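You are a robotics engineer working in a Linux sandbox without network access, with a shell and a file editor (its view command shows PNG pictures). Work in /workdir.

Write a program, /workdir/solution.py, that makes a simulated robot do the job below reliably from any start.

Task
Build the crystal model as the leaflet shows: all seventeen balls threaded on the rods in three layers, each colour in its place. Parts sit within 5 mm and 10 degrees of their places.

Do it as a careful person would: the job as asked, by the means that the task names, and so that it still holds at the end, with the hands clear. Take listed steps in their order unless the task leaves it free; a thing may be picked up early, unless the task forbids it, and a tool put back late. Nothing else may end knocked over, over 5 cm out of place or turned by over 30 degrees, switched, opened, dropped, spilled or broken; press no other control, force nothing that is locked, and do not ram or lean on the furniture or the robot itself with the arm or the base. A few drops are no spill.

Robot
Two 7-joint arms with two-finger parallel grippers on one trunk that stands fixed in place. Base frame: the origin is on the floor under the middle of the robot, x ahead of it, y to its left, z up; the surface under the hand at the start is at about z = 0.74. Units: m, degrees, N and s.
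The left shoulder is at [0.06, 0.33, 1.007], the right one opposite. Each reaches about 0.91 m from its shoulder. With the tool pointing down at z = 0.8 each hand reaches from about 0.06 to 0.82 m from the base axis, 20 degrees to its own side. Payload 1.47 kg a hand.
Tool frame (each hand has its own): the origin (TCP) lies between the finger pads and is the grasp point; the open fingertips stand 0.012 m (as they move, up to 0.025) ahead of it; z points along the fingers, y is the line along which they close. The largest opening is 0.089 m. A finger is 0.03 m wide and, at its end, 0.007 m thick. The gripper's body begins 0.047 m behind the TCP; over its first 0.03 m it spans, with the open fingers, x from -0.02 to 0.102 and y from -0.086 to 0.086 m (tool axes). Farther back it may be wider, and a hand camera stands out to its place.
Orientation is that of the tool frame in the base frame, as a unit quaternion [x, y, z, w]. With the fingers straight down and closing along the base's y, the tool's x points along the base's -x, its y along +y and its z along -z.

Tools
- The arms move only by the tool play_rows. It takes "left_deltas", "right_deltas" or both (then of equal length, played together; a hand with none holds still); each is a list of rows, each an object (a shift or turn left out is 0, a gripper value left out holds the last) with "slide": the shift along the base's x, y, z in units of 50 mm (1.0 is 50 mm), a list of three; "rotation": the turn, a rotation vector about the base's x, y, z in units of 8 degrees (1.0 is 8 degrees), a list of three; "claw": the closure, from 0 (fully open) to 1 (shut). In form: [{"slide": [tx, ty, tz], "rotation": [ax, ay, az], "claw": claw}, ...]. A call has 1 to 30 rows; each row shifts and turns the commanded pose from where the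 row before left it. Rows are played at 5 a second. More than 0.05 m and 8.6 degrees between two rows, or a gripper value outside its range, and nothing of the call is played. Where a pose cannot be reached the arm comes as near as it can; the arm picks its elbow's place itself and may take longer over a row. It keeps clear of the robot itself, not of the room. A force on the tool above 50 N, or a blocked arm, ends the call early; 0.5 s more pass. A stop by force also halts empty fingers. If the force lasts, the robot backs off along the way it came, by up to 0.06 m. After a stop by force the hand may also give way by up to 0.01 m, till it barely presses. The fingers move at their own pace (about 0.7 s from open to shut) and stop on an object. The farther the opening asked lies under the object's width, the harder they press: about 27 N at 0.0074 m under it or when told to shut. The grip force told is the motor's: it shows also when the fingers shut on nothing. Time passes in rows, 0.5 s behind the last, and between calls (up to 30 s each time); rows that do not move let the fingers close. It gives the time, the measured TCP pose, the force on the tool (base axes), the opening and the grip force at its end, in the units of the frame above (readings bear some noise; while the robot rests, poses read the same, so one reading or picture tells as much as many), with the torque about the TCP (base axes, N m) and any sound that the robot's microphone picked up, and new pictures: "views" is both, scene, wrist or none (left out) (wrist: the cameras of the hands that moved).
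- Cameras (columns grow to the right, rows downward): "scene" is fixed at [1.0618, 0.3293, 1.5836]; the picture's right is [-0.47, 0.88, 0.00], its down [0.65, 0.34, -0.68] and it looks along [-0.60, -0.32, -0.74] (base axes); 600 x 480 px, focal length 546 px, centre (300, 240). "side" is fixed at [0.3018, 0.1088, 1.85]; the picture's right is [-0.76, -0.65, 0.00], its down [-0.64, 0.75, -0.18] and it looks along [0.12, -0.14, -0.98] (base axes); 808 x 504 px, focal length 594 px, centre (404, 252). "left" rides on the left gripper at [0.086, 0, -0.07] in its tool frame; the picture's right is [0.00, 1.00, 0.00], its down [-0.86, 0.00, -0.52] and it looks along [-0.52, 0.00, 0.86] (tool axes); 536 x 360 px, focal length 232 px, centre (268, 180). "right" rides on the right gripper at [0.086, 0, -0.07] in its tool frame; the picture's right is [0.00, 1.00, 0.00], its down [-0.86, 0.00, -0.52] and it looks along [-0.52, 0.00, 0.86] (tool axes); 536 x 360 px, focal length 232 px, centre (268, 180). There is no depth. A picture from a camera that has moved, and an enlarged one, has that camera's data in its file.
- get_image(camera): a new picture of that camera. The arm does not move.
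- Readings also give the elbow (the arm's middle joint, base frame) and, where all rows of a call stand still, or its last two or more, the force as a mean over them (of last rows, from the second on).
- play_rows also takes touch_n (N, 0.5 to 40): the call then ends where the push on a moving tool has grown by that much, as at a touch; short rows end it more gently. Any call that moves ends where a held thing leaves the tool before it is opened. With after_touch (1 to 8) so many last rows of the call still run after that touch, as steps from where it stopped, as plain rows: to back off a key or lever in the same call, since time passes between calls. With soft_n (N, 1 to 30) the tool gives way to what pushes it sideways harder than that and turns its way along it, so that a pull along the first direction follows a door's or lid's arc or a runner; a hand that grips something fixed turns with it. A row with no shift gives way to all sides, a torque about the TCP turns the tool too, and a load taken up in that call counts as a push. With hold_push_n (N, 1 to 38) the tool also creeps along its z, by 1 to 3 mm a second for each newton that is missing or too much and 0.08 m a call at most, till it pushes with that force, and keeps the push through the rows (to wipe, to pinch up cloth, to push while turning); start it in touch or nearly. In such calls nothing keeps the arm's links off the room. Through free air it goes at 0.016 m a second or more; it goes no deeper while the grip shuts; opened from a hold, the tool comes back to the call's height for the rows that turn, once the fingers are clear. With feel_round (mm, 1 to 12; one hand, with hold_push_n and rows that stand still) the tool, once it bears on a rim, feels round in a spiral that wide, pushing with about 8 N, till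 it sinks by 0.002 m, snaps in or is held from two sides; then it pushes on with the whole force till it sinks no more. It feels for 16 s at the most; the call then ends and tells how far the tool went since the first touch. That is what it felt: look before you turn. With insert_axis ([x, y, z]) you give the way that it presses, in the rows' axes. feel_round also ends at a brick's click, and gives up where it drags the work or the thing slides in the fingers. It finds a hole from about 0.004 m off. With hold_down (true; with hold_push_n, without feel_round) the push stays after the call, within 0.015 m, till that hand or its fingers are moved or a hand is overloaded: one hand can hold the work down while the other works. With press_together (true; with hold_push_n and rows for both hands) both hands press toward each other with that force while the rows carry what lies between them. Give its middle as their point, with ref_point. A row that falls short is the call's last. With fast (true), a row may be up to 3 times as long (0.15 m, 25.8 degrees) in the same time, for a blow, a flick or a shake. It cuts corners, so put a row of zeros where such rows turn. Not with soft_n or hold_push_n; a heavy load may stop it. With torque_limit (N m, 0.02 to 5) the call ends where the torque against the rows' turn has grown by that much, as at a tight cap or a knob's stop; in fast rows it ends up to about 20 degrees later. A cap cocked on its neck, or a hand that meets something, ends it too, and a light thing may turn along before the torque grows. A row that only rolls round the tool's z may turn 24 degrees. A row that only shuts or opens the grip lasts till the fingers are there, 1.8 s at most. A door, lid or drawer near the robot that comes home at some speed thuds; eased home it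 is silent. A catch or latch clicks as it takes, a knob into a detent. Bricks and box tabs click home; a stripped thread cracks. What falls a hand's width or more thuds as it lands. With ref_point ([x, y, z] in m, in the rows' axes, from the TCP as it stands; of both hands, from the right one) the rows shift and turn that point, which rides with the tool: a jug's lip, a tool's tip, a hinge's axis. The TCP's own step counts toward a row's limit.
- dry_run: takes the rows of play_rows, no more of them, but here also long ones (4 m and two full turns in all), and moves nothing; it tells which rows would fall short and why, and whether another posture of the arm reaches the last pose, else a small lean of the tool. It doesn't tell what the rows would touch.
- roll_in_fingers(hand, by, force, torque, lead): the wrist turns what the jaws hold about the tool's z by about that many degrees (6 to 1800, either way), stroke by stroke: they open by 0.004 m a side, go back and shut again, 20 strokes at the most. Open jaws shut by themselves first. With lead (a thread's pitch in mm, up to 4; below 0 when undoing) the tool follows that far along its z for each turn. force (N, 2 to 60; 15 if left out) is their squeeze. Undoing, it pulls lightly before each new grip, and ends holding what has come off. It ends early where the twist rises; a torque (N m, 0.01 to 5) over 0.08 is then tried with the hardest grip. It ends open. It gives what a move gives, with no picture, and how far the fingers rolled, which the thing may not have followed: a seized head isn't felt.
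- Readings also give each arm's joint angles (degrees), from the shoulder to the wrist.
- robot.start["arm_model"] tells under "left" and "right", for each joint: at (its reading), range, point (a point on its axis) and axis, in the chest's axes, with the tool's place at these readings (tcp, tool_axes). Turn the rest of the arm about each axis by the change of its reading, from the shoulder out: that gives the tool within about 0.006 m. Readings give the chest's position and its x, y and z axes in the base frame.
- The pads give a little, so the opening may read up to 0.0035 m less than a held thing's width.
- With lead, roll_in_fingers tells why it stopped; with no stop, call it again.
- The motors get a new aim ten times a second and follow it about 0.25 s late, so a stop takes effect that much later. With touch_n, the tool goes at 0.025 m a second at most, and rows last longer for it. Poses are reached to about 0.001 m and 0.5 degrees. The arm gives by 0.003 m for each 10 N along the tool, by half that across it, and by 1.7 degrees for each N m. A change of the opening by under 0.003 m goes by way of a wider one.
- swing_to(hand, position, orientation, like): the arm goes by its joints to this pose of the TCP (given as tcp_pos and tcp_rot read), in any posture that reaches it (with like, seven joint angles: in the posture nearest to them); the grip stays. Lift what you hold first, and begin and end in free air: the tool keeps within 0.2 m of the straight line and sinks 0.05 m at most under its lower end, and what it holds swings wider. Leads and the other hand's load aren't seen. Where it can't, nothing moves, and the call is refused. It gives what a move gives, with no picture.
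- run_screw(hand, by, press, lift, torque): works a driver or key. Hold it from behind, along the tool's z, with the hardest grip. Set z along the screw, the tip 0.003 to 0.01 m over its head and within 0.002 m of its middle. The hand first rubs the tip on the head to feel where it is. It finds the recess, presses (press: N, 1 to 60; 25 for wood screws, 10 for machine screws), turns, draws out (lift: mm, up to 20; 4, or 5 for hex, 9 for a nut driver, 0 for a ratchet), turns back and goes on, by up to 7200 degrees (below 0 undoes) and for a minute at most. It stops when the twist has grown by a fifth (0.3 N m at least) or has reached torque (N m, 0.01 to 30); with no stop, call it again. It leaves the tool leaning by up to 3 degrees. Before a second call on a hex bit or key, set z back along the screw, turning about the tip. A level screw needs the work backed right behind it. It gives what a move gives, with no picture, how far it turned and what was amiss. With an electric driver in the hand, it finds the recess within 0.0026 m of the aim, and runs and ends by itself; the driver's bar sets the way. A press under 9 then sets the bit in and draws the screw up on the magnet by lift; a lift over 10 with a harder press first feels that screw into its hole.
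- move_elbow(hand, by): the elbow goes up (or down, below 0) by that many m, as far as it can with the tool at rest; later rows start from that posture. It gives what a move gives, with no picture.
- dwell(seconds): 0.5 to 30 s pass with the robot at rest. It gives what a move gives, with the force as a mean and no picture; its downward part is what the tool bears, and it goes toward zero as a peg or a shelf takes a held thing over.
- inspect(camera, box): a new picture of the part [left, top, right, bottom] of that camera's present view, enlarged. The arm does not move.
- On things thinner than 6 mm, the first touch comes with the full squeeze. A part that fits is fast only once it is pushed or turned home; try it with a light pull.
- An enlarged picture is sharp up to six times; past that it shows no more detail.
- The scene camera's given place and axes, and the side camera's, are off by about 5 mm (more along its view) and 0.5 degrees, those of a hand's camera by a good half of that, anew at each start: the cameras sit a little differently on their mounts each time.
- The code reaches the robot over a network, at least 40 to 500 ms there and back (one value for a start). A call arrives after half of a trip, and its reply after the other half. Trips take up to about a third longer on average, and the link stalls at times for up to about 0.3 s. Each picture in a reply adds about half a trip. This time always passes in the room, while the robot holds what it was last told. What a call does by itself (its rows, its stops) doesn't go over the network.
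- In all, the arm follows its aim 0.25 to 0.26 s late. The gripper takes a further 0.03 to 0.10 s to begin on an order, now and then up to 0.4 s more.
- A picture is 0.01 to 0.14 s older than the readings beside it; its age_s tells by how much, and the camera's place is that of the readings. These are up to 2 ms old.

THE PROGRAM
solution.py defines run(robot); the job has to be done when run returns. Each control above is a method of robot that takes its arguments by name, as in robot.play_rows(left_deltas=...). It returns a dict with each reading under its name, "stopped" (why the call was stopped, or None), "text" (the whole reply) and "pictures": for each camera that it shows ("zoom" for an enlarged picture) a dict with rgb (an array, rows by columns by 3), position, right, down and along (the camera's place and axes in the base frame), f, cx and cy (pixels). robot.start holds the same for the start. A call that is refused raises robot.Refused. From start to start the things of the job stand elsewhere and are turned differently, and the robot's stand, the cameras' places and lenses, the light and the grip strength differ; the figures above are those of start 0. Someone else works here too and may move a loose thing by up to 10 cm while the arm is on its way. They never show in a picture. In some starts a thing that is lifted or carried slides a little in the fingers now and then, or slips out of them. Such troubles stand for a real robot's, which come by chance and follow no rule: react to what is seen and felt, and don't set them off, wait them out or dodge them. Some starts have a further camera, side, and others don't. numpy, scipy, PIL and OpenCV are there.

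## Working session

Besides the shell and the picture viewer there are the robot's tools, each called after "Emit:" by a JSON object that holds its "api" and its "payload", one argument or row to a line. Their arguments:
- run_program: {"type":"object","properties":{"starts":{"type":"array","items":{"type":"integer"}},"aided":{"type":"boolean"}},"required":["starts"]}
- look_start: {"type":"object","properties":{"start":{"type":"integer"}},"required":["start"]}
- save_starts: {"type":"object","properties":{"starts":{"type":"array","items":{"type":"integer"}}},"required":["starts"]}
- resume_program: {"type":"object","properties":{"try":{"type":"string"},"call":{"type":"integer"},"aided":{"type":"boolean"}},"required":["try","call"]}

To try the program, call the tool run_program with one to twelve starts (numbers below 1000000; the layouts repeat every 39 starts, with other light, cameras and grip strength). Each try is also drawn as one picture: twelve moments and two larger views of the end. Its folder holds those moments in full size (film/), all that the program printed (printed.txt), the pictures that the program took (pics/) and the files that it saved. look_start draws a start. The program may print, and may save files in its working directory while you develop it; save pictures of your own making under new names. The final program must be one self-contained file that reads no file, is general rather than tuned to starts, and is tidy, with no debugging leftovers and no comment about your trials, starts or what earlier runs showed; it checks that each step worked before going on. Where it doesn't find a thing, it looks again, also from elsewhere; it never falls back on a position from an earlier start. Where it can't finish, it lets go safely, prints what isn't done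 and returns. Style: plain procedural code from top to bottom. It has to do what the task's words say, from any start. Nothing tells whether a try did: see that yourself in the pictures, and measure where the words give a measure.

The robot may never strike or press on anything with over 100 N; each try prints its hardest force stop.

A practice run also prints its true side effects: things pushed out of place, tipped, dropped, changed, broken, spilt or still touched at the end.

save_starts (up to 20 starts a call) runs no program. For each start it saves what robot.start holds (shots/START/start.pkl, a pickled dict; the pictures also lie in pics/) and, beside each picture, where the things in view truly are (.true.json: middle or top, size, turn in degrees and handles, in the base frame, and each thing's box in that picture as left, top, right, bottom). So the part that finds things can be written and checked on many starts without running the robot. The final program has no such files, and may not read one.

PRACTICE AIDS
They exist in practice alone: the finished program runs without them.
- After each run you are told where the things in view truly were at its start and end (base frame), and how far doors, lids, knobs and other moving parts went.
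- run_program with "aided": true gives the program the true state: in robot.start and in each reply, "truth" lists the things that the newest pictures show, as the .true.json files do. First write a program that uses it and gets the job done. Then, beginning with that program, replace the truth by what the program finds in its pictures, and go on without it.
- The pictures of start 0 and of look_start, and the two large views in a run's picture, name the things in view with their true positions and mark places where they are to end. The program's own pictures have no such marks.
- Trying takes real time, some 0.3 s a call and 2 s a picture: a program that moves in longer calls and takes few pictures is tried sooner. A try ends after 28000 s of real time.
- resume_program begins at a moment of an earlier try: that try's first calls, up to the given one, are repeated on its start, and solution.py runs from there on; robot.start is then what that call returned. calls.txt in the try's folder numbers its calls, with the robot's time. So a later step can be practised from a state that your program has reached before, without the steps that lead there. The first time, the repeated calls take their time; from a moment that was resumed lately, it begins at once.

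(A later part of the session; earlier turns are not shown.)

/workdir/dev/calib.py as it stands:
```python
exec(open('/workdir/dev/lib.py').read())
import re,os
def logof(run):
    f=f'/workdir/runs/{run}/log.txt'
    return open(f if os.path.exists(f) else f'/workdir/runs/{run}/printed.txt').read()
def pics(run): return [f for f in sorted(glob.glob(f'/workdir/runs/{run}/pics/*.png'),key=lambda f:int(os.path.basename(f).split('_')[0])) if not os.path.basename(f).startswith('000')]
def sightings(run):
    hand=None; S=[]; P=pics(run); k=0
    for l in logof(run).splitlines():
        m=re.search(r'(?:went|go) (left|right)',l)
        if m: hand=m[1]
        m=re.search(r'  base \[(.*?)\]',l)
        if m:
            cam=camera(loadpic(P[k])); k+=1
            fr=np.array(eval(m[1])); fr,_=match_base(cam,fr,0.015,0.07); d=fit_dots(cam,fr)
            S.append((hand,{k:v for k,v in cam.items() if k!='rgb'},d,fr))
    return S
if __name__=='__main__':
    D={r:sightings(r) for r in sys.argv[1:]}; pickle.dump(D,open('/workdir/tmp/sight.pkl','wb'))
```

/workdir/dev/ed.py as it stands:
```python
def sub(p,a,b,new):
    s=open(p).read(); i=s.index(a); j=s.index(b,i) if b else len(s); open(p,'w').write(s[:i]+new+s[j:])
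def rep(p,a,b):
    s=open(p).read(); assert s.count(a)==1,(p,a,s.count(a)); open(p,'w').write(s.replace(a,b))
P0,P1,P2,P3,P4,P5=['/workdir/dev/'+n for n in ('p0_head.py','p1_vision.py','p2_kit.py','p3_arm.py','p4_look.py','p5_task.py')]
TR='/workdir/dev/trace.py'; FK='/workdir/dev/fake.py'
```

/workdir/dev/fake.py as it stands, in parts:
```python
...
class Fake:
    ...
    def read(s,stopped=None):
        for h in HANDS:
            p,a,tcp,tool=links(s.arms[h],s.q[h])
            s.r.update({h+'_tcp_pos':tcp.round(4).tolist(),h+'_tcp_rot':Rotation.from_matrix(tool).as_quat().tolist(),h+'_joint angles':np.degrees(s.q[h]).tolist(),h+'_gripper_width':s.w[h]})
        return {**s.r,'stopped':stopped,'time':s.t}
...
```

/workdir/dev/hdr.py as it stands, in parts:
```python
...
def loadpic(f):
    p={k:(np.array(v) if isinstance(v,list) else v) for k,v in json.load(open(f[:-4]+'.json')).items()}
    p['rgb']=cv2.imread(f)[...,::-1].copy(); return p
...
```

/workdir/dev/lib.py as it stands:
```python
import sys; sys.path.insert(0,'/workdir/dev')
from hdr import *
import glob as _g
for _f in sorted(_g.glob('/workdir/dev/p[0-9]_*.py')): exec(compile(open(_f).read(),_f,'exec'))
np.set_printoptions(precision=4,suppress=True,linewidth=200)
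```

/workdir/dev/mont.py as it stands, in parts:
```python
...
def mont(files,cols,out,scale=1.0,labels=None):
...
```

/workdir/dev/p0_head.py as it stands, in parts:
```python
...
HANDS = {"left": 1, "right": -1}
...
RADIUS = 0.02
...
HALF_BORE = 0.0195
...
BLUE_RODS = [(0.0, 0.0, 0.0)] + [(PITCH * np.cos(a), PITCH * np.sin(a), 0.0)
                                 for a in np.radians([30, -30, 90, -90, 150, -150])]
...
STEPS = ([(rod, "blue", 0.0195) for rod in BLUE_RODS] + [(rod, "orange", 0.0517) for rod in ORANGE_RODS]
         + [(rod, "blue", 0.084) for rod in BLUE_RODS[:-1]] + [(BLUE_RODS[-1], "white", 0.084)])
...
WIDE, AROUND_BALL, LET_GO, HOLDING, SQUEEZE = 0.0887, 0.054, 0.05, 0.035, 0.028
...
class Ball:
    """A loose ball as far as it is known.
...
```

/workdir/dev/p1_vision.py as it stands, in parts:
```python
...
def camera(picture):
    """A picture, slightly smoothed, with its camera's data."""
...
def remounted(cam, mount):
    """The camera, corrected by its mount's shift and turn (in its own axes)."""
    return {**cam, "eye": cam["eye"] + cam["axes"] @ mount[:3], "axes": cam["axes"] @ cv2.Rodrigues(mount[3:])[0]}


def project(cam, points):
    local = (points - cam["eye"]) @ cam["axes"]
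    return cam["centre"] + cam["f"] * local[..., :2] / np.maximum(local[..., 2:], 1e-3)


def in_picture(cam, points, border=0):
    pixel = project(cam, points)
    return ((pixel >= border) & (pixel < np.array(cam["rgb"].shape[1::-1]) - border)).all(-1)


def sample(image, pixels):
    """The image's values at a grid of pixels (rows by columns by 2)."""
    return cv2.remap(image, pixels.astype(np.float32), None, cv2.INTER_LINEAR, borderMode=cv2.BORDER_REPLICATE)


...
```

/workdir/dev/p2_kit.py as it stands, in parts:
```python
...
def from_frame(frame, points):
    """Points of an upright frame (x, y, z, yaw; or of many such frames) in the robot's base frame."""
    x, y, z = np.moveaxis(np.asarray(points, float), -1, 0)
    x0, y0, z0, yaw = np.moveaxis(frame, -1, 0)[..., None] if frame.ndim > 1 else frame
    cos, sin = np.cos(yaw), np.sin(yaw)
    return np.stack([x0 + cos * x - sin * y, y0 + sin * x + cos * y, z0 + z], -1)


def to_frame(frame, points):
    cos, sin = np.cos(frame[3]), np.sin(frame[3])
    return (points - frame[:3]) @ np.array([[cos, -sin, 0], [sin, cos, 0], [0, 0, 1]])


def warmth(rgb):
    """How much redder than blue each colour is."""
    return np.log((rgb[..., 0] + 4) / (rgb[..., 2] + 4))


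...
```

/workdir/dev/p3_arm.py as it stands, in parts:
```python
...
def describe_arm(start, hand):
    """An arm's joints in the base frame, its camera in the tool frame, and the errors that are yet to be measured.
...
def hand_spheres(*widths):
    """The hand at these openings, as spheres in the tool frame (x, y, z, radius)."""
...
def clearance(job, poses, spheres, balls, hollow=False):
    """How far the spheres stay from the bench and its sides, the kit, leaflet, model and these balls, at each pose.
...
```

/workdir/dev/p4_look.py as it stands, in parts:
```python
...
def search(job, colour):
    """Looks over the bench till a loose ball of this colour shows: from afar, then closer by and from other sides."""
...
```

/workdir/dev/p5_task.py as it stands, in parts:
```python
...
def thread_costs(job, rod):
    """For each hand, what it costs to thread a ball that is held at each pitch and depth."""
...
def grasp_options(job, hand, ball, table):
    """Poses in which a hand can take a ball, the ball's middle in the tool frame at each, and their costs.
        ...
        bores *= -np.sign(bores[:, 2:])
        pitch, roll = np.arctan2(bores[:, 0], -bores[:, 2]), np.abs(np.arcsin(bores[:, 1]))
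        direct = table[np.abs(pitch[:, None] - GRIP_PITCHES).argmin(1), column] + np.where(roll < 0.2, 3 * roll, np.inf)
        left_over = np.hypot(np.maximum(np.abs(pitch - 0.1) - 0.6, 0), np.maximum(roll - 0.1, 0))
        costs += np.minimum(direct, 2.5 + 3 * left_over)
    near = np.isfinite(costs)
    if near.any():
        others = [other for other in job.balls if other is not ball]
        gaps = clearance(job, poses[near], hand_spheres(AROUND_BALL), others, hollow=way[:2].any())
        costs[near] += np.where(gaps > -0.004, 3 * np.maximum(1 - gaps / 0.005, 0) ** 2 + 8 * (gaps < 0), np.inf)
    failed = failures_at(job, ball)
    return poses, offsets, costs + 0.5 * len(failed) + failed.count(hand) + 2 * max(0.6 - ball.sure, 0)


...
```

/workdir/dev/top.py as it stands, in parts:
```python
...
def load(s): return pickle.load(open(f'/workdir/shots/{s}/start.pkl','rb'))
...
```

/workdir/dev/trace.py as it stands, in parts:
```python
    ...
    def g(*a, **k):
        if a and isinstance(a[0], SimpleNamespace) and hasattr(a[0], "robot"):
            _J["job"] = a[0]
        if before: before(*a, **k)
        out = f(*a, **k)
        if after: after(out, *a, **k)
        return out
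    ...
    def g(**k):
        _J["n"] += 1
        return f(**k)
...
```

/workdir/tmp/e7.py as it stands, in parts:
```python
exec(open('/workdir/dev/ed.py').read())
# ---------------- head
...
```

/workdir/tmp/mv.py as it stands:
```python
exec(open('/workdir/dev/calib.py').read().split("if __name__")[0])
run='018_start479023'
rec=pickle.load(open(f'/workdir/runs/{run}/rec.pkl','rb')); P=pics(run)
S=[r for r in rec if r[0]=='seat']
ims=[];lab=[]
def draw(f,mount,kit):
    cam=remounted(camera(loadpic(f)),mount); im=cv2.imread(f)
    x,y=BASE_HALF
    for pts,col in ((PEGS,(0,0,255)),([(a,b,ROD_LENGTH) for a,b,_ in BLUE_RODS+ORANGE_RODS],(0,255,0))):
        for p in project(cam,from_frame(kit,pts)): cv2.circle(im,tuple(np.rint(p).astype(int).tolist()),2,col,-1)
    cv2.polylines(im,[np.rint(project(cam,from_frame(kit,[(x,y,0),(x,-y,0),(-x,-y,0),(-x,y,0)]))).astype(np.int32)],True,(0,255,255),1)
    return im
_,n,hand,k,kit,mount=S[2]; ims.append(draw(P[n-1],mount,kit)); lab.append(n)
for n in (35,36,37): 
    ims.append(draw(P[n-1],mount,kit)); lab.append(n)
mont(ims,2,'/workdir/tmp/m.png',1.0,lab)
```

View /workdir/tmp/m.png

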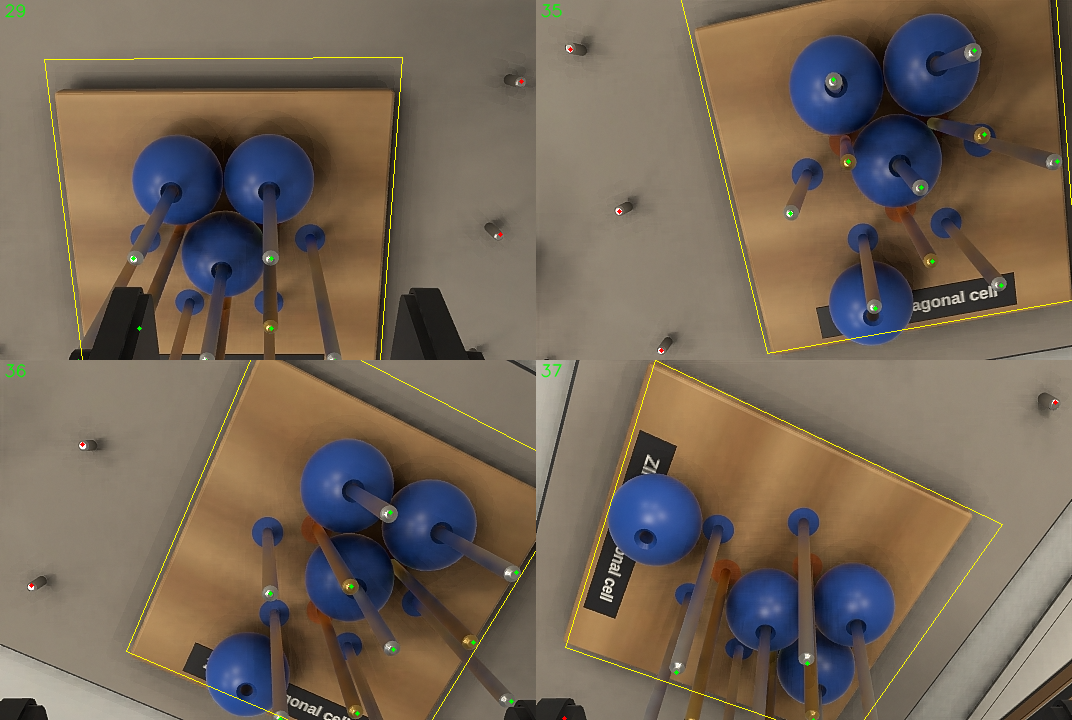

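```bash
cd /workdir && sed -n '128,146p' runs/018_start479023/log.txt | cut -c1-210; cat >> tmp/mv.py <<'EOF'
ims=[];lab=[]
for n in (39,41,43,44):
    ims.append(draw(P[n-1],mount,kit)); lab.append(n)
mont(ims,2,'/workdir/tmp/m.png',1.0,lab)
EOF
python3 tmp/mv.py
```

```text
 169.4 p38 choose ('blue', [0.6188, -0.0563, 0.7833], [0.0, 0.0, 1.0], (0.44)) right 0.89
 169.4 p38   plan right ([0.6182, -0.0556, 0.8466, -19.0, -14.0, 126.0], (0.89)) best 0.89
 171.9 p38   went right  at [0.6186, -0.0563, 0.8471] q [73.0, 50.0, -53.0, 90.0, 17.0, 54.0, 77.0]
 171.9 p40   look True ('blue', [0.617, -0.0584, 0.7833], [0.0, 0.01, 1.0], (0.81))
 171.9 p40   plan right ([0.6164, -0.0577, 0.8466, -17.0, -17.0, 136.0], (0.56)) best 0.56
 174.8 p40   went right  at [0.6163, -0.0572, 0.8471] q [75.0, 46.0, -53.0, 96.0, 16.0, 47.0, 68.0]
 174.8 p42   look True ('blue', [0.617, -0.0582, 0.7833], [0.0, 0.01, 1.0], (0.83))
 174.8 p42   plan right ([0.6164, -0.0576, 0.8466, -17.0, -17.0, 136.0], (-1.05)) best -1.05
 180.1 p42     fingers 0.028 at [0.6165, -0.0577, 0.7962] F [-0.4, -0.4, 0.7]
 182.6 p43   in hand ('blue', [-4.3, 0.2, 12.1], [0.41, 0.02, -0.91]) was [-4.6, 0.0, 12.5] w 0.0387
 182.6 p43   plan right ([0.6796, -0.038, 0.9162, -15.0, -19.0, 145.0], (0.06)) best 0.06
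 185.5 p43   went right  at [0.6787, -0.0377, 0.9153] q [62.0, 49.0, -48.0, 75.0, 14.0, 58.0, 58.0]
 185.5 p44   in hand ('blue', [-4.3, 0.2, 12.1], [0.41, 0.02, -0.91]) was [-4.3, 0.2, 12.1] w 0.0387
 190.5 p44     STOP right stopped in row 6 (right hand): TOUCH at [0.6801, -0.037, 0.9038, -15.0, -20.0, 145.0] aim [0.6796, -0.038, 0.8931, -15.0, -19.0, 145.0] F [-0.3, 0.4, 1.1] w 0.0387
 191.8 p45   in hand ('blue', [-4.3, 0.2, 12.1], [0.41, 0.02, -0.91]) was [-4.3, 0.2, 12.1] w 0.0387
 196.6 p45     STOP right stopped in row 5 (right hand): TOUCH at [0.6797, -0.0378, 0.9036, -15.0, -19.0, 145.0] aim [0.6796, -0.038, 0.8931, -15.0, -19.0, 145.0] F [0.2, -0.4, 0.9] w 0.0387
 197.9 p46   in hand ('blue', [-4.3, 0.2, 12.1], [0.41, 0.02, -0.91]) was [-4.3, 0.2, 12.1] w 0.0387
 202.2 p46     STOP right stopped in row 8 (right hand): TOUCH at [0.6816, -0.0378, 0.9033, -15.0, -20.0, 145.0] aim [0.681, -0.038, 0.8931, -15.0, -19.0, 145.0] F [-0.2, 0.6, 1.0] w 0.0387
 203.5 p47   in hand ('blue', [-4.3, 0.2, 12.1], [0.41, 0.02, -0.91]) was [-4.3, 0.2, 12.1] w 0.0387
```

View /workdir/tmp/m.png

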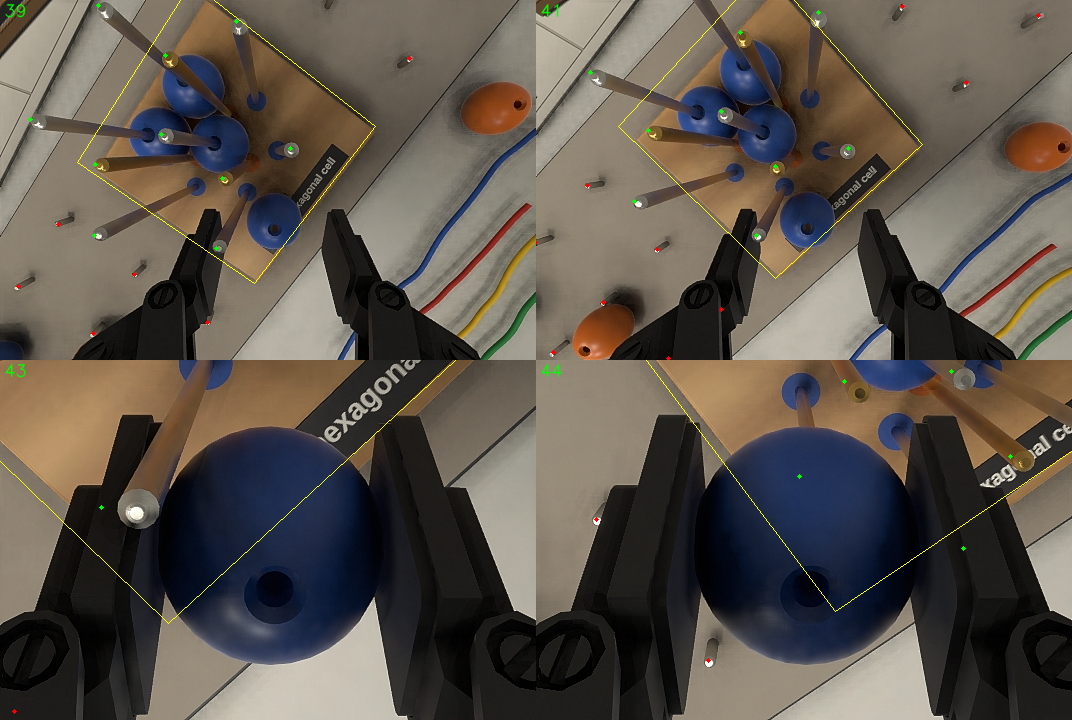

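```bash
cd /workdir && sed -n '655,668p' runs/018_start479023/log.txt | cut -c1-170; echo; sed -n '86,100p' runs/018_start148575/log.txt | cut -c1-170;  grep -n "step 15" -A7 runs/018_start148575/log.txt | head -14 | cut -c1-170; grep -h leaflet runs/018_start148575/log.txt; cat dev/stress.py; sed -n 1,200p dev/fake.py | cut -c1-220
```

```text
1372.9 p239     fingers 0.028 at [0.5147, -0.3288, 0.7689] F [-0.4, 0.4, 0.4]
1375.3 p240   in hand ('white', [0.6, 0.0, 9.7], [0.02, -0.01, -1.0]) was [-0.0, 0.0, 9.5] w 0.039
1375.3 p240   plan right ([0.6435, -0.1022, 0.9131, 1.0, 0.0, 241.0], (0.21)) best 0.21
1378.0 p240     fingers 0.028 at [0.5903, -0.1955, 0.8796] F [-0.1, -0.1, -0.3]
1379.1 p240 LETGO 16 [-0.114, -0.157, 0.098]
1379.1 p240   went right FAILED at [0.5904, -0.1946, 0.8799] q [35.0, 21.0, -23.0, 106.0, 12.0, 54.0, -34.0]
1379.1 p240 threaded False [-0.3, -0.0, 0.1] [-0.8, -0.8, -0.2]
1379.1 p240 DROPPED right [0.5904, -0.1946, 0.8799, 1.0, -0.0, 220.0]
1386.2 p241   noted 0 known {'blue': 0, 'orange': 0, 'white': 1}
1386.2 p242   noted 0 known {'blue': 0, 'orange': 0, 'white': 1}
1386.2 p242 === step 16 white [-0.036, -0.02] known 1
1386.2 p242 choose None None inf
1386.2 p242 choose None None inf
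1386.2 p242 === step 16 white [-0.036, -0.02] known 0

 105.3 p22   in hand ('blue', [-4.8, -0.1, 12.7], [0.41, 0.04, -0.91]) was [-4.6, 0.0, 12.5] w 0.0396
 105.3 p22   plan left ([0.6653, 0.0912, 0.9172, -15.0, -19.0, 148.0], (0.06)) best 0.06
 108.1 p22     fingers 0.028 at [0.6967, 0.0327, 0.9212] F [1.4, 0.8, 0.8]
 109.7 p22 LETGO 1 [0.086, -0.071, 0.127]
 109.7 p22   went left FAILED at [0.6967, 0.0323, 0.9209] q [0.0, 36.0, 30.0, 88.0, -20.0, 37.0, 5.0]
 109.7 p22 threaded False [0.3, 0.1, 0.0] [-0.2, -0.2, 0.0]
 109.7 p22 DROPPED left [0.6967, 0.0323, 0.9209, -14.0, -20.0, 149.0]
 117.0 p23   noted 14 known {'blue': 12, 'orange': 3, 'white': 1}
 117.0 p24   noted 9 known {'blue': 13, 'orange': 3, 'white': 1}
 117.0 p24 === step 1 blue [0.036, 0.02] known 17
 117.0 p24 choose ('blue', [0.6897, -0.1166, 0.7679], [0.0, 0.0, 1.0], (0.85)) left 0.56
 117.0 p24   plan left ([0.689, -0.1161, 0.8312, -14.0, -20.0, 145.0], (0.56)) best 0.56
 120.7 p24   went left  at [0.6896, -0.1159, 0.8317] q [20.0, 57.0, 24.0, 66.0, -30.0, 38.0, 15.0]
 120.7 p26   look True ('blue', [0.6894, -0.1167, 0.7679], [0.0, 0.0, 1.0], (0.91))
 120.7 p26   plan left ([0.6887, -0.1162, 0.8312, -14.0, -20.0, 145.0], (0.1)) best 0.1
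340: 563.3 p107 === step 15 blue [-0.036, 0.02] known 3
341- 563.3 p107 choose None None inf
342- 563.3 p107 choose None None inf
343: 563.3 p107 === step 15 blue [-0.036, 0.02] known 2
344- 563.3 p107 SEARCH blue
345- 563.3 p108   noted 2 known {'blue': 0, 'orange': 0, 'white': 3}
346- 563.3 p108   plan right ([0.5162, -0.3202, 0.969, 0.0, -0.0, 190.0], (0.11)) best 0.11
347- 567.8 p108   went right  at [0.5179, -0.3195, 0.9695] q [-10.0, -2.0, 11.0, 119.0, 0.0, 63.0, -9.0]
348- 567.8 p109   plan right ([0.726, -0.3309, 0.9759, 3.0, -15.0, 190.0], (0.17)) best 0.17
349- 570.6 p109   went right  at [0.7277, -0.3313, 0.975] q [-10.0, 28.0, 13.0, 82.0, -4.0, 55.0, -8.0]
350- 570.6 p110   plan right ([0.5156, -0.0573, 0.969, 0.0, -0.0, 193.0], (0.11)) best 0.11
--
400: 647.7 p131 === step 15 blue [-0.036, 0.02] known 4
401- 647.7 p131 SEARCH blue
   0.0 p0   leaflet [0.81, 0.106, 0.74, -0.0] 1.24
  66.4 p13   leaflet [0.81, 0.102, 0.74, -0.0] 0.79
src=open('/workdir/dev/fake.py').read().split("if __name__")[0]; exec(src)
POOL=np.vstack([to_frame(w[:4],np.array([t['centre'] for t in truth(i)])) for i,w in enumerate(WORLD)])
def ok(r,p,others,least):
    l=to_frame(r.world.kit,p); x,y=np.abs(l[:2])
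    if np.hypot(max(x-BASE_HALF[0],0),max(y-BASE_HALF[1],0))<0.021: return False
    out=np.hypot(max(x-TRAY_HALF[0],0),max(y-TRAY_HALF[1],0))
    if 0<out<0.017: return False
    if np.hypot(max(x-0.051,0),max(abs(y-0.325)-0.007,0))<0.021: return False
    if min(np.hypot(l[0]-a,l[1]-b) for a,b,_ in PEGS)<0.021: return False
    if leaflet_gap(r.world,p,True)<0.0195 or leaflet_gap(r.world,p)<0.004: return False
    if min(np.linalg.norm(p[:2]-[0.06,s*0.33]) for s in (1,-1))>0.785 or p[0]<0.27 or not -0.47<l[1]<0.53: return False
    return all(np.linalg.norm(p-o.middle)>least for o in others)
def scatter(r,seed):
    rng=np.random.default_rng(seed); k=r.world.kit
    j=rng.integers(39); r.world.leaflet=np.append(from_frame(k,to_frame(WORLD[j,:4],WORLD[j,4:7])),WORLD[j,7])
    r.balls=[]
    for c in ['blue']*13+['orange']*3+['white']:
        least=0.0405 if rng.random()<0.15 else 0.065
        while True:
            l=POOL[rng.integers(len(POOL))]+rng.normal(0,0.012 if rng.random()<0.85 else 0.05,3); l[2]=resting_level(l); p=from_frame(k,l)
            if ok(r,p,r.balls,least): break
        r.balls.append(Ball(p,c,bore=UP if rng.random()<0.7 else unit(rng.normal(size=3))))
def fake_note(job,cam,*a):
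    for b in job.robot.balls:
        if not any(np.linalg.norm(b.middle-o.middle)<0.01 for o in job.balls): job.balls.append(Ball(b.middle.copy(),b.colour,sure=1))
    return []
note_balls=fake_note
def _dwell(s,seconds): s.t+=seconds; return s.read()
Fake.dwell=_dwell
if __name__=='__main__':
    if sys.argv[1]=='-v': sys.argv.pop(1); exec(open('/workdir/dev/trace.py').read())
    for seed in map(int,sys.argv[1:]):
        CUR=r=Fake(seed%39); scatter(r,seed); t=time.time()
        try: run(r)
        except Exception as e: print(seed,'CRASH',repr(e))
        left=[(b.colour,to_frame(r.world.kit,b.middle).round(3).tolist()[:2],np.round(b.bore,2).tolist()) for b in r.balls][:4]
        print(seed,'built',len(r.world.built),'t',round(r.t),'grips',r.n['grips'],'looks',r.n['looks'],'gap %.4f wall %.3f apart %.2f'%(r.mingap,r.wall,r.apart),'short',sum(n[0]=='short' for n in r.notes),left or '',flush=True)
"""Kinematic stand-in for the robot: tests the planning only."""
exec(open('/workdir/dev/lib.py').read())
import collections
WORLD=np.load('/workdir/tmp/world.npy')
class Fake:
    class Refused(Exception): pass
    def __init__(s,i,seed=0):
        s.start=start(i); s.r={k:v for k,v in s.start.items() if k not in('pictures','arm_model')}
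        s.arms={h:describe_arm(s.start,h) for h in HANDS}
        s.q={h:np.radians(s.start[h+'_joint angles']) for h in HANDS}
        s.cmd={h:list(links(s.arms[h],s.q[h])[2:]) for h in HANDS}
        s.w={h:WIDE for h in HANDS}; s.held={h:None for h in HANDS}; s.t=0; s.n=collections.Counter(); s.notes=[]
        w=WORLD[i%39]; rng=np.random.default_rng(seed+i)
        s.world=SimpleNamespace(kit=w[:4].copy(),leaflet=w[4:8].copy(),built=[])
        s.balls=[]
        for t in truth(i):
            a=np.radians(t.get('tilt',0)); z=rng.uniform(0,6.28)
            s.balls.append(Ball(np.array(t['centre'],float),t['name'].split()[0],bore=np.array([np.sin(a)*np.cos(z),np.sin(a)*np.sin(z),np.cos(a)])))
        s.balls.append(Ball(w[8:11].copy(),'white',bore=UP))
        if i%39 in (12,21): s.balls[-1].middle[:2]={12:(0.42,-0.405),21:(0.68,-0.31)}[i%39]
        for b in s.balls: b.middle[2]=w[2]+resting_level(to_frame(w[:4],b.middle))
        P=np.array([b.middle for b in s.balls])
        for _ in range(40):
            if leaflet_gap(s.world,P,True).min()<0.0195: s.world.leaflet[0]+=0.001
        s.mingap=1; s.wall=1; s.apart=1
    def read(s,stopped=None):
        for h in HANDS:
            p,a,tcp,tool=links(s.arms[h],s.q[h])
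            s.r.update({h+'_tcp_pos':tcp.round(4).tolist(),h+'_tcp_rot':Rotation.from_matrix(tool).as_quat().tolist(),h+'_joint angles':np.degrees(s.q[h]).tolist(),h+'_gripper_width':s.w[h]})
        return {**s.r,'stopped':stopped,'time':s.t}
    def track(s,h):
        arm=s.arms[h]
        for _ in range(6):
            p,a,tcp,tool=links(arm,s.q[h]); e=np.append(s.cmd[h][0]-tcp,cv2.Rodrigues(s.cmd[h][1]@tool.T)[0])
            if np.linalg.norm(e)<1e-4: break
            J=np.vstack([np.cross(a,tcp-p).T,a.T]); s.q[h]=(s.q[h]+J.T@np.linalg.solve(J@J.T+1e-5*np.eye(6),e)).clip(*arm.range.T)
        if np.linalg.norm(e)>0.004: s.notes.append(('short',h,round(np.linalg.norm(e),3)))
        if h=='right' and s.t>4: s.wall=min(s.wall,p[3,1]-0.138-(s.world.kit[1]-0.62))
        o='left' if h=='right' else 'right'; po=links(s.arms[o],s.q[o])
        d=np.linalg.norm(np.vstack([p[3:],tcp])[:,None]-np.vstack([po[0][3:],po[2]]),axis=2).min(); s.apart=min(s.apart,d)
        s.read(); job=SimpleNamespace(arms=s.arms,reading=s.r); pose=pose_of(job,h)
        g=clearance(s.world,pose[None],hand_spheres(s.w[h]),[b for b in s.balls if np.linalg.norm(b.middle-tcp)>0.06 or s.w[h]>0.051],True)[0]
        if g<0: s.notes.append(('hit',h,round(g,4),tcp.round(3).tolist()))
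        s.mingap=min(s.mingap,g); s.qmax=np.maximum(getattr(s,'qmax',0),np.abs(s.q[h]))
    def play_rows(s,left_deltas=None,right_deltas=None,touch_n=None,**k):
        h='left' if left_deltas else 'right'; rows=left_deltas or right_deltas; s.n['calls']+=1; s.t+=0.8
        assert len(rows)<=30
        for r in rows:
            d=np.array(r.get('slide',[0,0,0]))*0.05; w=np.radians(np.array(r.get('rotation',[0,0,0]))*8.)
            assert np.linalg.norm(d)<=0.05 and np.linalg.norm(w)<np.radians(8.6),(d,w)
            s.cmd[h]=[s.cmd[h][0]+d,cv2.Rodrigues(w)[0]@s.cmd[h][1]]; s.t+=0.2
            if 'claw' in r: s.claw(h,(1-r['claw'])*WIDE)
            s.track(h)
        return s.read()
    def claw(s,h,w):
        _,_,tcp,tool=links(s.arms[h],s.q[h])
        if w<0.039 and s.held[h] is None:
            b=min(s.balls,key=lambda b:np.linalg.norm(b.middle-tcp))
            if np.linalg.norm(b.middle-tcp)<0.022:
                s.balls.remove(b); s.held[h]=(b,(b.middle-tcp)@tool,b.bore@tool); s.n['grips']+=1; s.n['deep%d'%round(1000*(FINGERTIP-s.held[h][1][2]))]+=1
        if w>0.041 and s.held[h]:
            b,o,a=s.held[h]; s.held[h]=None; b.middle=tcp+tool@o; b.bore=tool@a
            if b.middle[2]>0.86:
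                step=STEPS[len(s.world.built)]; assert step[1]==b.colour and np.linalg.norm((from_frame(s.world.kit,step[0])-b.middle)[:2])<0.001 and abs(b.bore[2])>0.999
                s.world.built.append(step); s.n[h]+=1
            else:
                if abs(b.bore[2])>0.97: b.bore=UP
                b.middle[2]=s.world.kit[2]+resting_level(to_frame(s.world.kit,b.middle)); s.balls.append(b)
        s.w[h]=0.0395 if s.held[h] else w
    def swing_to(s,hand,position,orientation,like):
        s.n['swings']+=1; s.t+=1.5; s.q[hand]=np.radians(like); s.track(hand); return s.read()
def fake_look(job,hand,ball):
    r=job.robot; r.n['looks']+=1; r.t+=2
    b=min(r.balls,key=lambda b:np.linalg.norm(b.middle-ball.middle)); ball.middle=b.middle.copy(); ball.sure=1
    f=unit(hand_camera(job,hand)['eye']-b.middle)
    if abs(f@b.bore)>0.36: ball.bore,ball.blind=b.bore,()
    elif ball.bore is None or abs(f@ball.bore)>0.45: ball.bore,ball.blind=None,(*ball.blind,f)
    return True
def fake_hand(job,hand,offset):
    r=job.robot; r.t+=2; b,o,a=r.held[hand]
    return SimpleNamespace(offset=o,colour=b.colour,bore=-np.sign(a[2])*a if abs(unit(job.arms[hand].cam['eye']-o)@a)>0.38 else None)
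def fake_close(job,hand,place,reach):
    job.robot.t+=2; c=hand_camera(job,hand); c['f']*=4; return c
def fake_dots(cam,frame): return [(rod,project(cam,from_frame(CUR.world.kit,rod))) for rod in BLUE_RODS]
_fm=fit_mounts
def fake_mounts(sightings,frame):
    CUR.sight=sightings; return CUR.world.kit.copy(),{h:np.zeros(9) for h in HANDS},0
def fake_note(job,cam,*a):
    if not job.balls and not job.built: job.balls=[Ball(b.middle.copy(),b.colour,sure=1) for b in job.robot.balls]
    return []
_ml=match_leaflet
look_at_ball=fake_look; look_in_hand=fake_hand; take_close_up=fake_close; fit_dots=fake_dots; fit_mounts=fake_mounts; note_balls=fake_note
match_base=lambda cam,g,*a:(g,1); take_picture=lambda job,n:hand_camera(job,n) if n in HANDS else None
def match_leaflet(cams,kit):
    if len(cams)==1:
        P=from_frame(CUR.world.leaflet,LEAFLET_PATCHES[:,1:2]*[np.sin(LEAFLET_LEAN),0,np.cos(LEAFLET_LEAN)]+LEAFLET_PATCHES[:,:1]*[0,1,0])
        CUR.leafpix=project(cams[0],P).round().astype(int).tolist()
    return CUR.world.leaflet.copy(),1
is_seated=lambda *a:True
def calib_error(r):
    """spread of the ball-minus-rod error per unit noise"""
    rng=np.random.default_rng(0); out=[]
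    for k in range(6):
        S=[(h,c,[(rod,project(c,from_frame(r.world.kit,rod)+sh+rng.normal(0,1e-4,3))) for rod,_ in d]) for h,c,d in r.sight for sh in [rng.normal(0,1.5e-4,3)]]
        kit,m,_=_fm(S,r.world.kit); o=np.array([0,0,0.012])
        out.append(np.r_[kit[:3]-r.world.kit[:3],[np.linalg.norm((lambda c,c0:c['eye']+c['axes']@((o-c0['eye'])@c0['axes'])-o)(remounted(r.arms[h].cam,m[h]),r.arms[h].cam)) for h in HANDS]])
    return (np.sqrt((np.array(out)**2).mean(0))*1000).round(2)
if __name__=='__main__':
    if sys.argv[1]=='-v': sys.argv.pop(1); exec(open('/workdir/dev/trace.py').read())
    for i in map(int,sys.argv[1:]):
        CUR=r=Fake(i); t=time.time(); run(r)
        print(i,'built',len(r.world.built),'t',round(r.t),'cpu',round(time.time()-t),'grips',r.n['grips'],'looks',r.n['looks'],'sw',r.n['swings'],'d8',r.n['deep8'],'gap %.4f wall %.3f apart %.2f'%(r.mingap,r.wall,r.apart
```

```bash
cd /workdir && python3 - <<'EOF'
exec(open('dev/ed.py').read())
rep(P5,'''        gaps = clearance(job, poses[near], hand_spheres(AROUND_BALL), others, hollow=way[:2].any())
''','''        gaps = clearance(job, poses[near], hand_spheres(AROUND_BALL, 2 * RADIUS), others, hollow=way[:2].any())
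''')
EOF
cat > tmp/onbase.py <<'EOF'
src=open('/workdir/dev/fake.py').read().split("if __name__")[0]; exec(src)
for lay in (24,25,3):
    r=Fake(lay); st=r.start
    job=SimpleNamespace(robot=r,reading=st,arms={h:describe_arm(st,h) for h in HANDS},kit=r.world.kit,leaflet=r.world.leaflet,balls=[],built=[],failures=[],attempt=0,misses=0)
    print('layout',lay,job.kit.round(3),to_frame(job.kit,job.leaflet[:3]).round(3))
    for k in (1,7,15):
        job.built=STEPS[:k]; tables=thread_costs(job,STEPS[k][0]); row=[]
        for a in np.radians(np.arange(0,360,30)):
            for rad in np.arange(0.05,0.1,0.002):
                l=np.array([rad*np.cos(a),rad*np.sin(a),HALF_BORE])
                if min(np.hypot(l[0]-x,l[1]-y)-(0.04 if i<k else 0.0225) for i,(x,y,_) in enumerate(BLUE_RODS))>0.001: break
            b=Ball(from_frame(job.kit,l),'blue',sure=1); job.balls=[b]
            row.append('%5.1f'%min(grasp_options(job,h,b,tables[h])[2].min() for h in HANDS))
        print(' built',k,' '.join(row))
EOF
python3 tmp/onbase.py
cat > tmp/outline.py <<'EOF'
exec(open('/workdir/dev/calib.py').read().split("if __name__")[0])
res=[]
for f in sorted(glob.glob('/workdir/runs/016_*/rec.pkl')):
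    run=f.split('/')[-2]; rec=pickle.load(open(f,'rb')); P=pics(run)
    M=[r for r in rec if r[0]=='mounts']; kit,err,_=M[-1][3]; out=[]
    for r in M[1:]:
        hand=r[2][-1][0]; cam=remounted(camera(loadpic(P[r[1]-1])),err[hand][:6]); row=[]
        for ax,sg in ((0,1),(0,-1),(1,1),(1,-1)):
            t=np.linspace(-0.06,0.06,25); d=np.arange(0.06,0.1,0.0002)
            l=np.zeros((25,len(d),3)); l[...,ax]=sg*d; l[...,1-ax]=t[:,None]
            pts=from_frame(kit,l)+err[hand][6:]; eye=to_frame(kit,cam['eye'])
            w=warmth(sample(cam['rgb'],project(cam,pts))); g=-np.gradient(w,axis=1); ok=in_picture(cam,pts,2).all(1)
            far=sg*eye[ax]<0.06
            row.append(d[np.median(g[ok],0).argmax()] if ok.sum()>8 and far else np.nan)
        out.append(row)
    res+=out
res=np.array(res)*1000; print(np.nanmedian(res,0),np.nanpercentile(res,[10,90],axis=0),np.isfinite(res).sum(0))
EOF
python3 tmp/outline.py
```

```text
layout 24 [0.63  0.07  0.763 0.   ] [ 0.174  0.037 -0.023]
 built 1   inf   1.4  17.0   1.2  18.2   1.1  18.1   1.2  17.3   1.0  17.4  14.2
 built 7  16.2   1.7  10.1   1.3  14.8   1.2  17.0   1.3   7.5   1.0  16.2  16.6
 built 15   inf   1.5  18.6   1.1  17.4   0.8  15.3   1.3  18.2   0.9  18.0   inf
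layout 25 [ 0.68  -0.08   0.763  0.   ] [ 0.157  0.    -0.023]
 built 1   inf   inf   inf   1.1  17.9   1.1  18.5   1.1  17.4   1.1  18.4  15.7
 built 7   inf   inf   inf   1.1   8.1   1.2  19.1   1.4  16.8   1.1  18.0   inf
 built 15   inf   inf   inf   1.0   9.5   0.9  18.9   1.3  19.3   1.0   inf   inf
layout 3 [ 0.58  -0.08   0.763  0.   ] [ 0.176  0.001 -0.023]
 built 1   inf   1.3  18.0   1.0  17.3   1.0  17.6   1.0  18.2   1.0  17.1   1.0
 built 7  16.4   2.9   7.8   0.9   8.0   1.0  15.0   0.9  15.7   1.0   7.4   1.1
 built 15   inf   2.9  17.4   0.7   9.5   0.9  15.0   0.8  18.4   0.9  18.1   1.0
[71.2 66.8 77.6 77.2] [[71.  66.4 77.2 76.8]
 [72.  86.6 77.8 78.2]] [41 51 42 60]
```

```bash
cd /workdir && cat > tmp/moved.py <<'EOF'
import glob,re,os,numpy as np
n=0
for d in sorted(glob.glob('/workdir/runs/01[1-6]_*')):
    f=d+'/log.txt'
    if not os.path.exists(f): continue
    n+=1; L=open(f).read().splitlines(); out=[]; step=None; ch=None
    if any('DROPPED' in l for l in L): continue
    for i,l in enumerate(L):
        m=re.search(r'=== step (\d+)',l)
        if m: step=int(m[1])
        m=re.search(r"choose \('(\w+)', (\[.*?\]), .*, \(?([\d.]+)\)?\) (left|right)",l)
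        if m: ch=(m[1],np.array(eval(m[2])),float(m[3]))
        m=re.search(r"look (True|False) \('(\w+)', (\[.*?\])",l)
        if m and ch and ch[2]>0.55:
            dist=np.linalg.norm(np.array(eval(m[3]))-ch[1])
            if m[1]=='False' or dist>0.015: out.append((step,ch[0],m[1],round(float(dist),3)))
            ch=None
    if out: print(os.path.basename(d),out)
print(n)
EOF
python3 tmp/moved.py | cut -c1-170
```

```text
011_start119 [(3, 'blue', 'True', 0.016), (6, 'blue', 'True', 0.019)]
011_start123 [(6, 'blue', 'False', 0.0)]
011_start53 [(1, 'blue', 'False', 0.0)]
011_start70 [(13, 'blue', 'True', 0.021), (16, 'white', 'False', 0.0)]
012_start157 [(15, 'blue', 'False', 0.0)]
012_start159 [(8, 'orange', 'False', 0.0)]
012_start160 [(14, 'blue', 'True', 0.015)]
012_start163 [(7, 'orange', 'False', 0.0)]
012_start167 [(10, 'blue', 'True', 0.017)]
012_start168 [(0, 'blue', 'False', 0.0)]
012_start169 [(3, 'blue', 'False', 0.0), (14, 'blue', 'True', 0.015)]
012_start171 [(12, 'blue', 'True', 0.018)]
013_start160 [(2, 'blue', 'False', 0.0)]
013_start164 [(6, 'blue', 'False', 0.0)]
013_start172 [(5, 'blue', 'False', 0.0), (8, 'orange', 'True', 0.019), (11, 'blue', 'True', 0.018)]
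013_start213 [(1, 'blue', 'False', 0.0)]
013_start214 [(4, 'blue', 'False', 0.0)]
013_start216 [(3, 'blue', 'False', 0.0)]
013_start222 [(3, 'blue', 'True', 0.03)]
013_start223 [(5, 'blue', 'False', 0.0), (6, 'blue', 'True', 0.025), (7, 'orange', 'False', 0.0), (8, 'orange', 'True', 0.016), (16, 'white', 'False', 0.0)]
014_start224 [(0, 'blue', 'False', 0.0), (4, 'blue', 'False', 0.0), (4, 'blue', 'True', 0.018)]
014_start225 [(2, 'blue', 'False', 0.0)]
014_start227 [(6, 'blue', 'False', 0.0), (8, 'orange', 'True', 0.016)]
014_start229 [(7, 'orange', 'False', 0.0)]
014_start233 [(1, 'blue', 'False', 0.0), (2, 'blue', 'True', 0.018), (9, 'orange', 'True', 0.025), (14, 'blue', 'False', 0.0), (15, 'blue', 'False', 0.0)]
014_start3047 [(0, 'blue', 'False', 0.0)]
016_start681264 [(8, 'orange', 'False', 0.0)]
016_start837145 [(1, 'blue', 'False', 0.0)]
016_start886244 [(4, 'blue', 'True', 0.023), (6, 'blue', 'False', 0.0), (7, 'orange', 'True', 0.017)]
016_start949425 [(8, 'orange', 'False', 0.0)]
54
```

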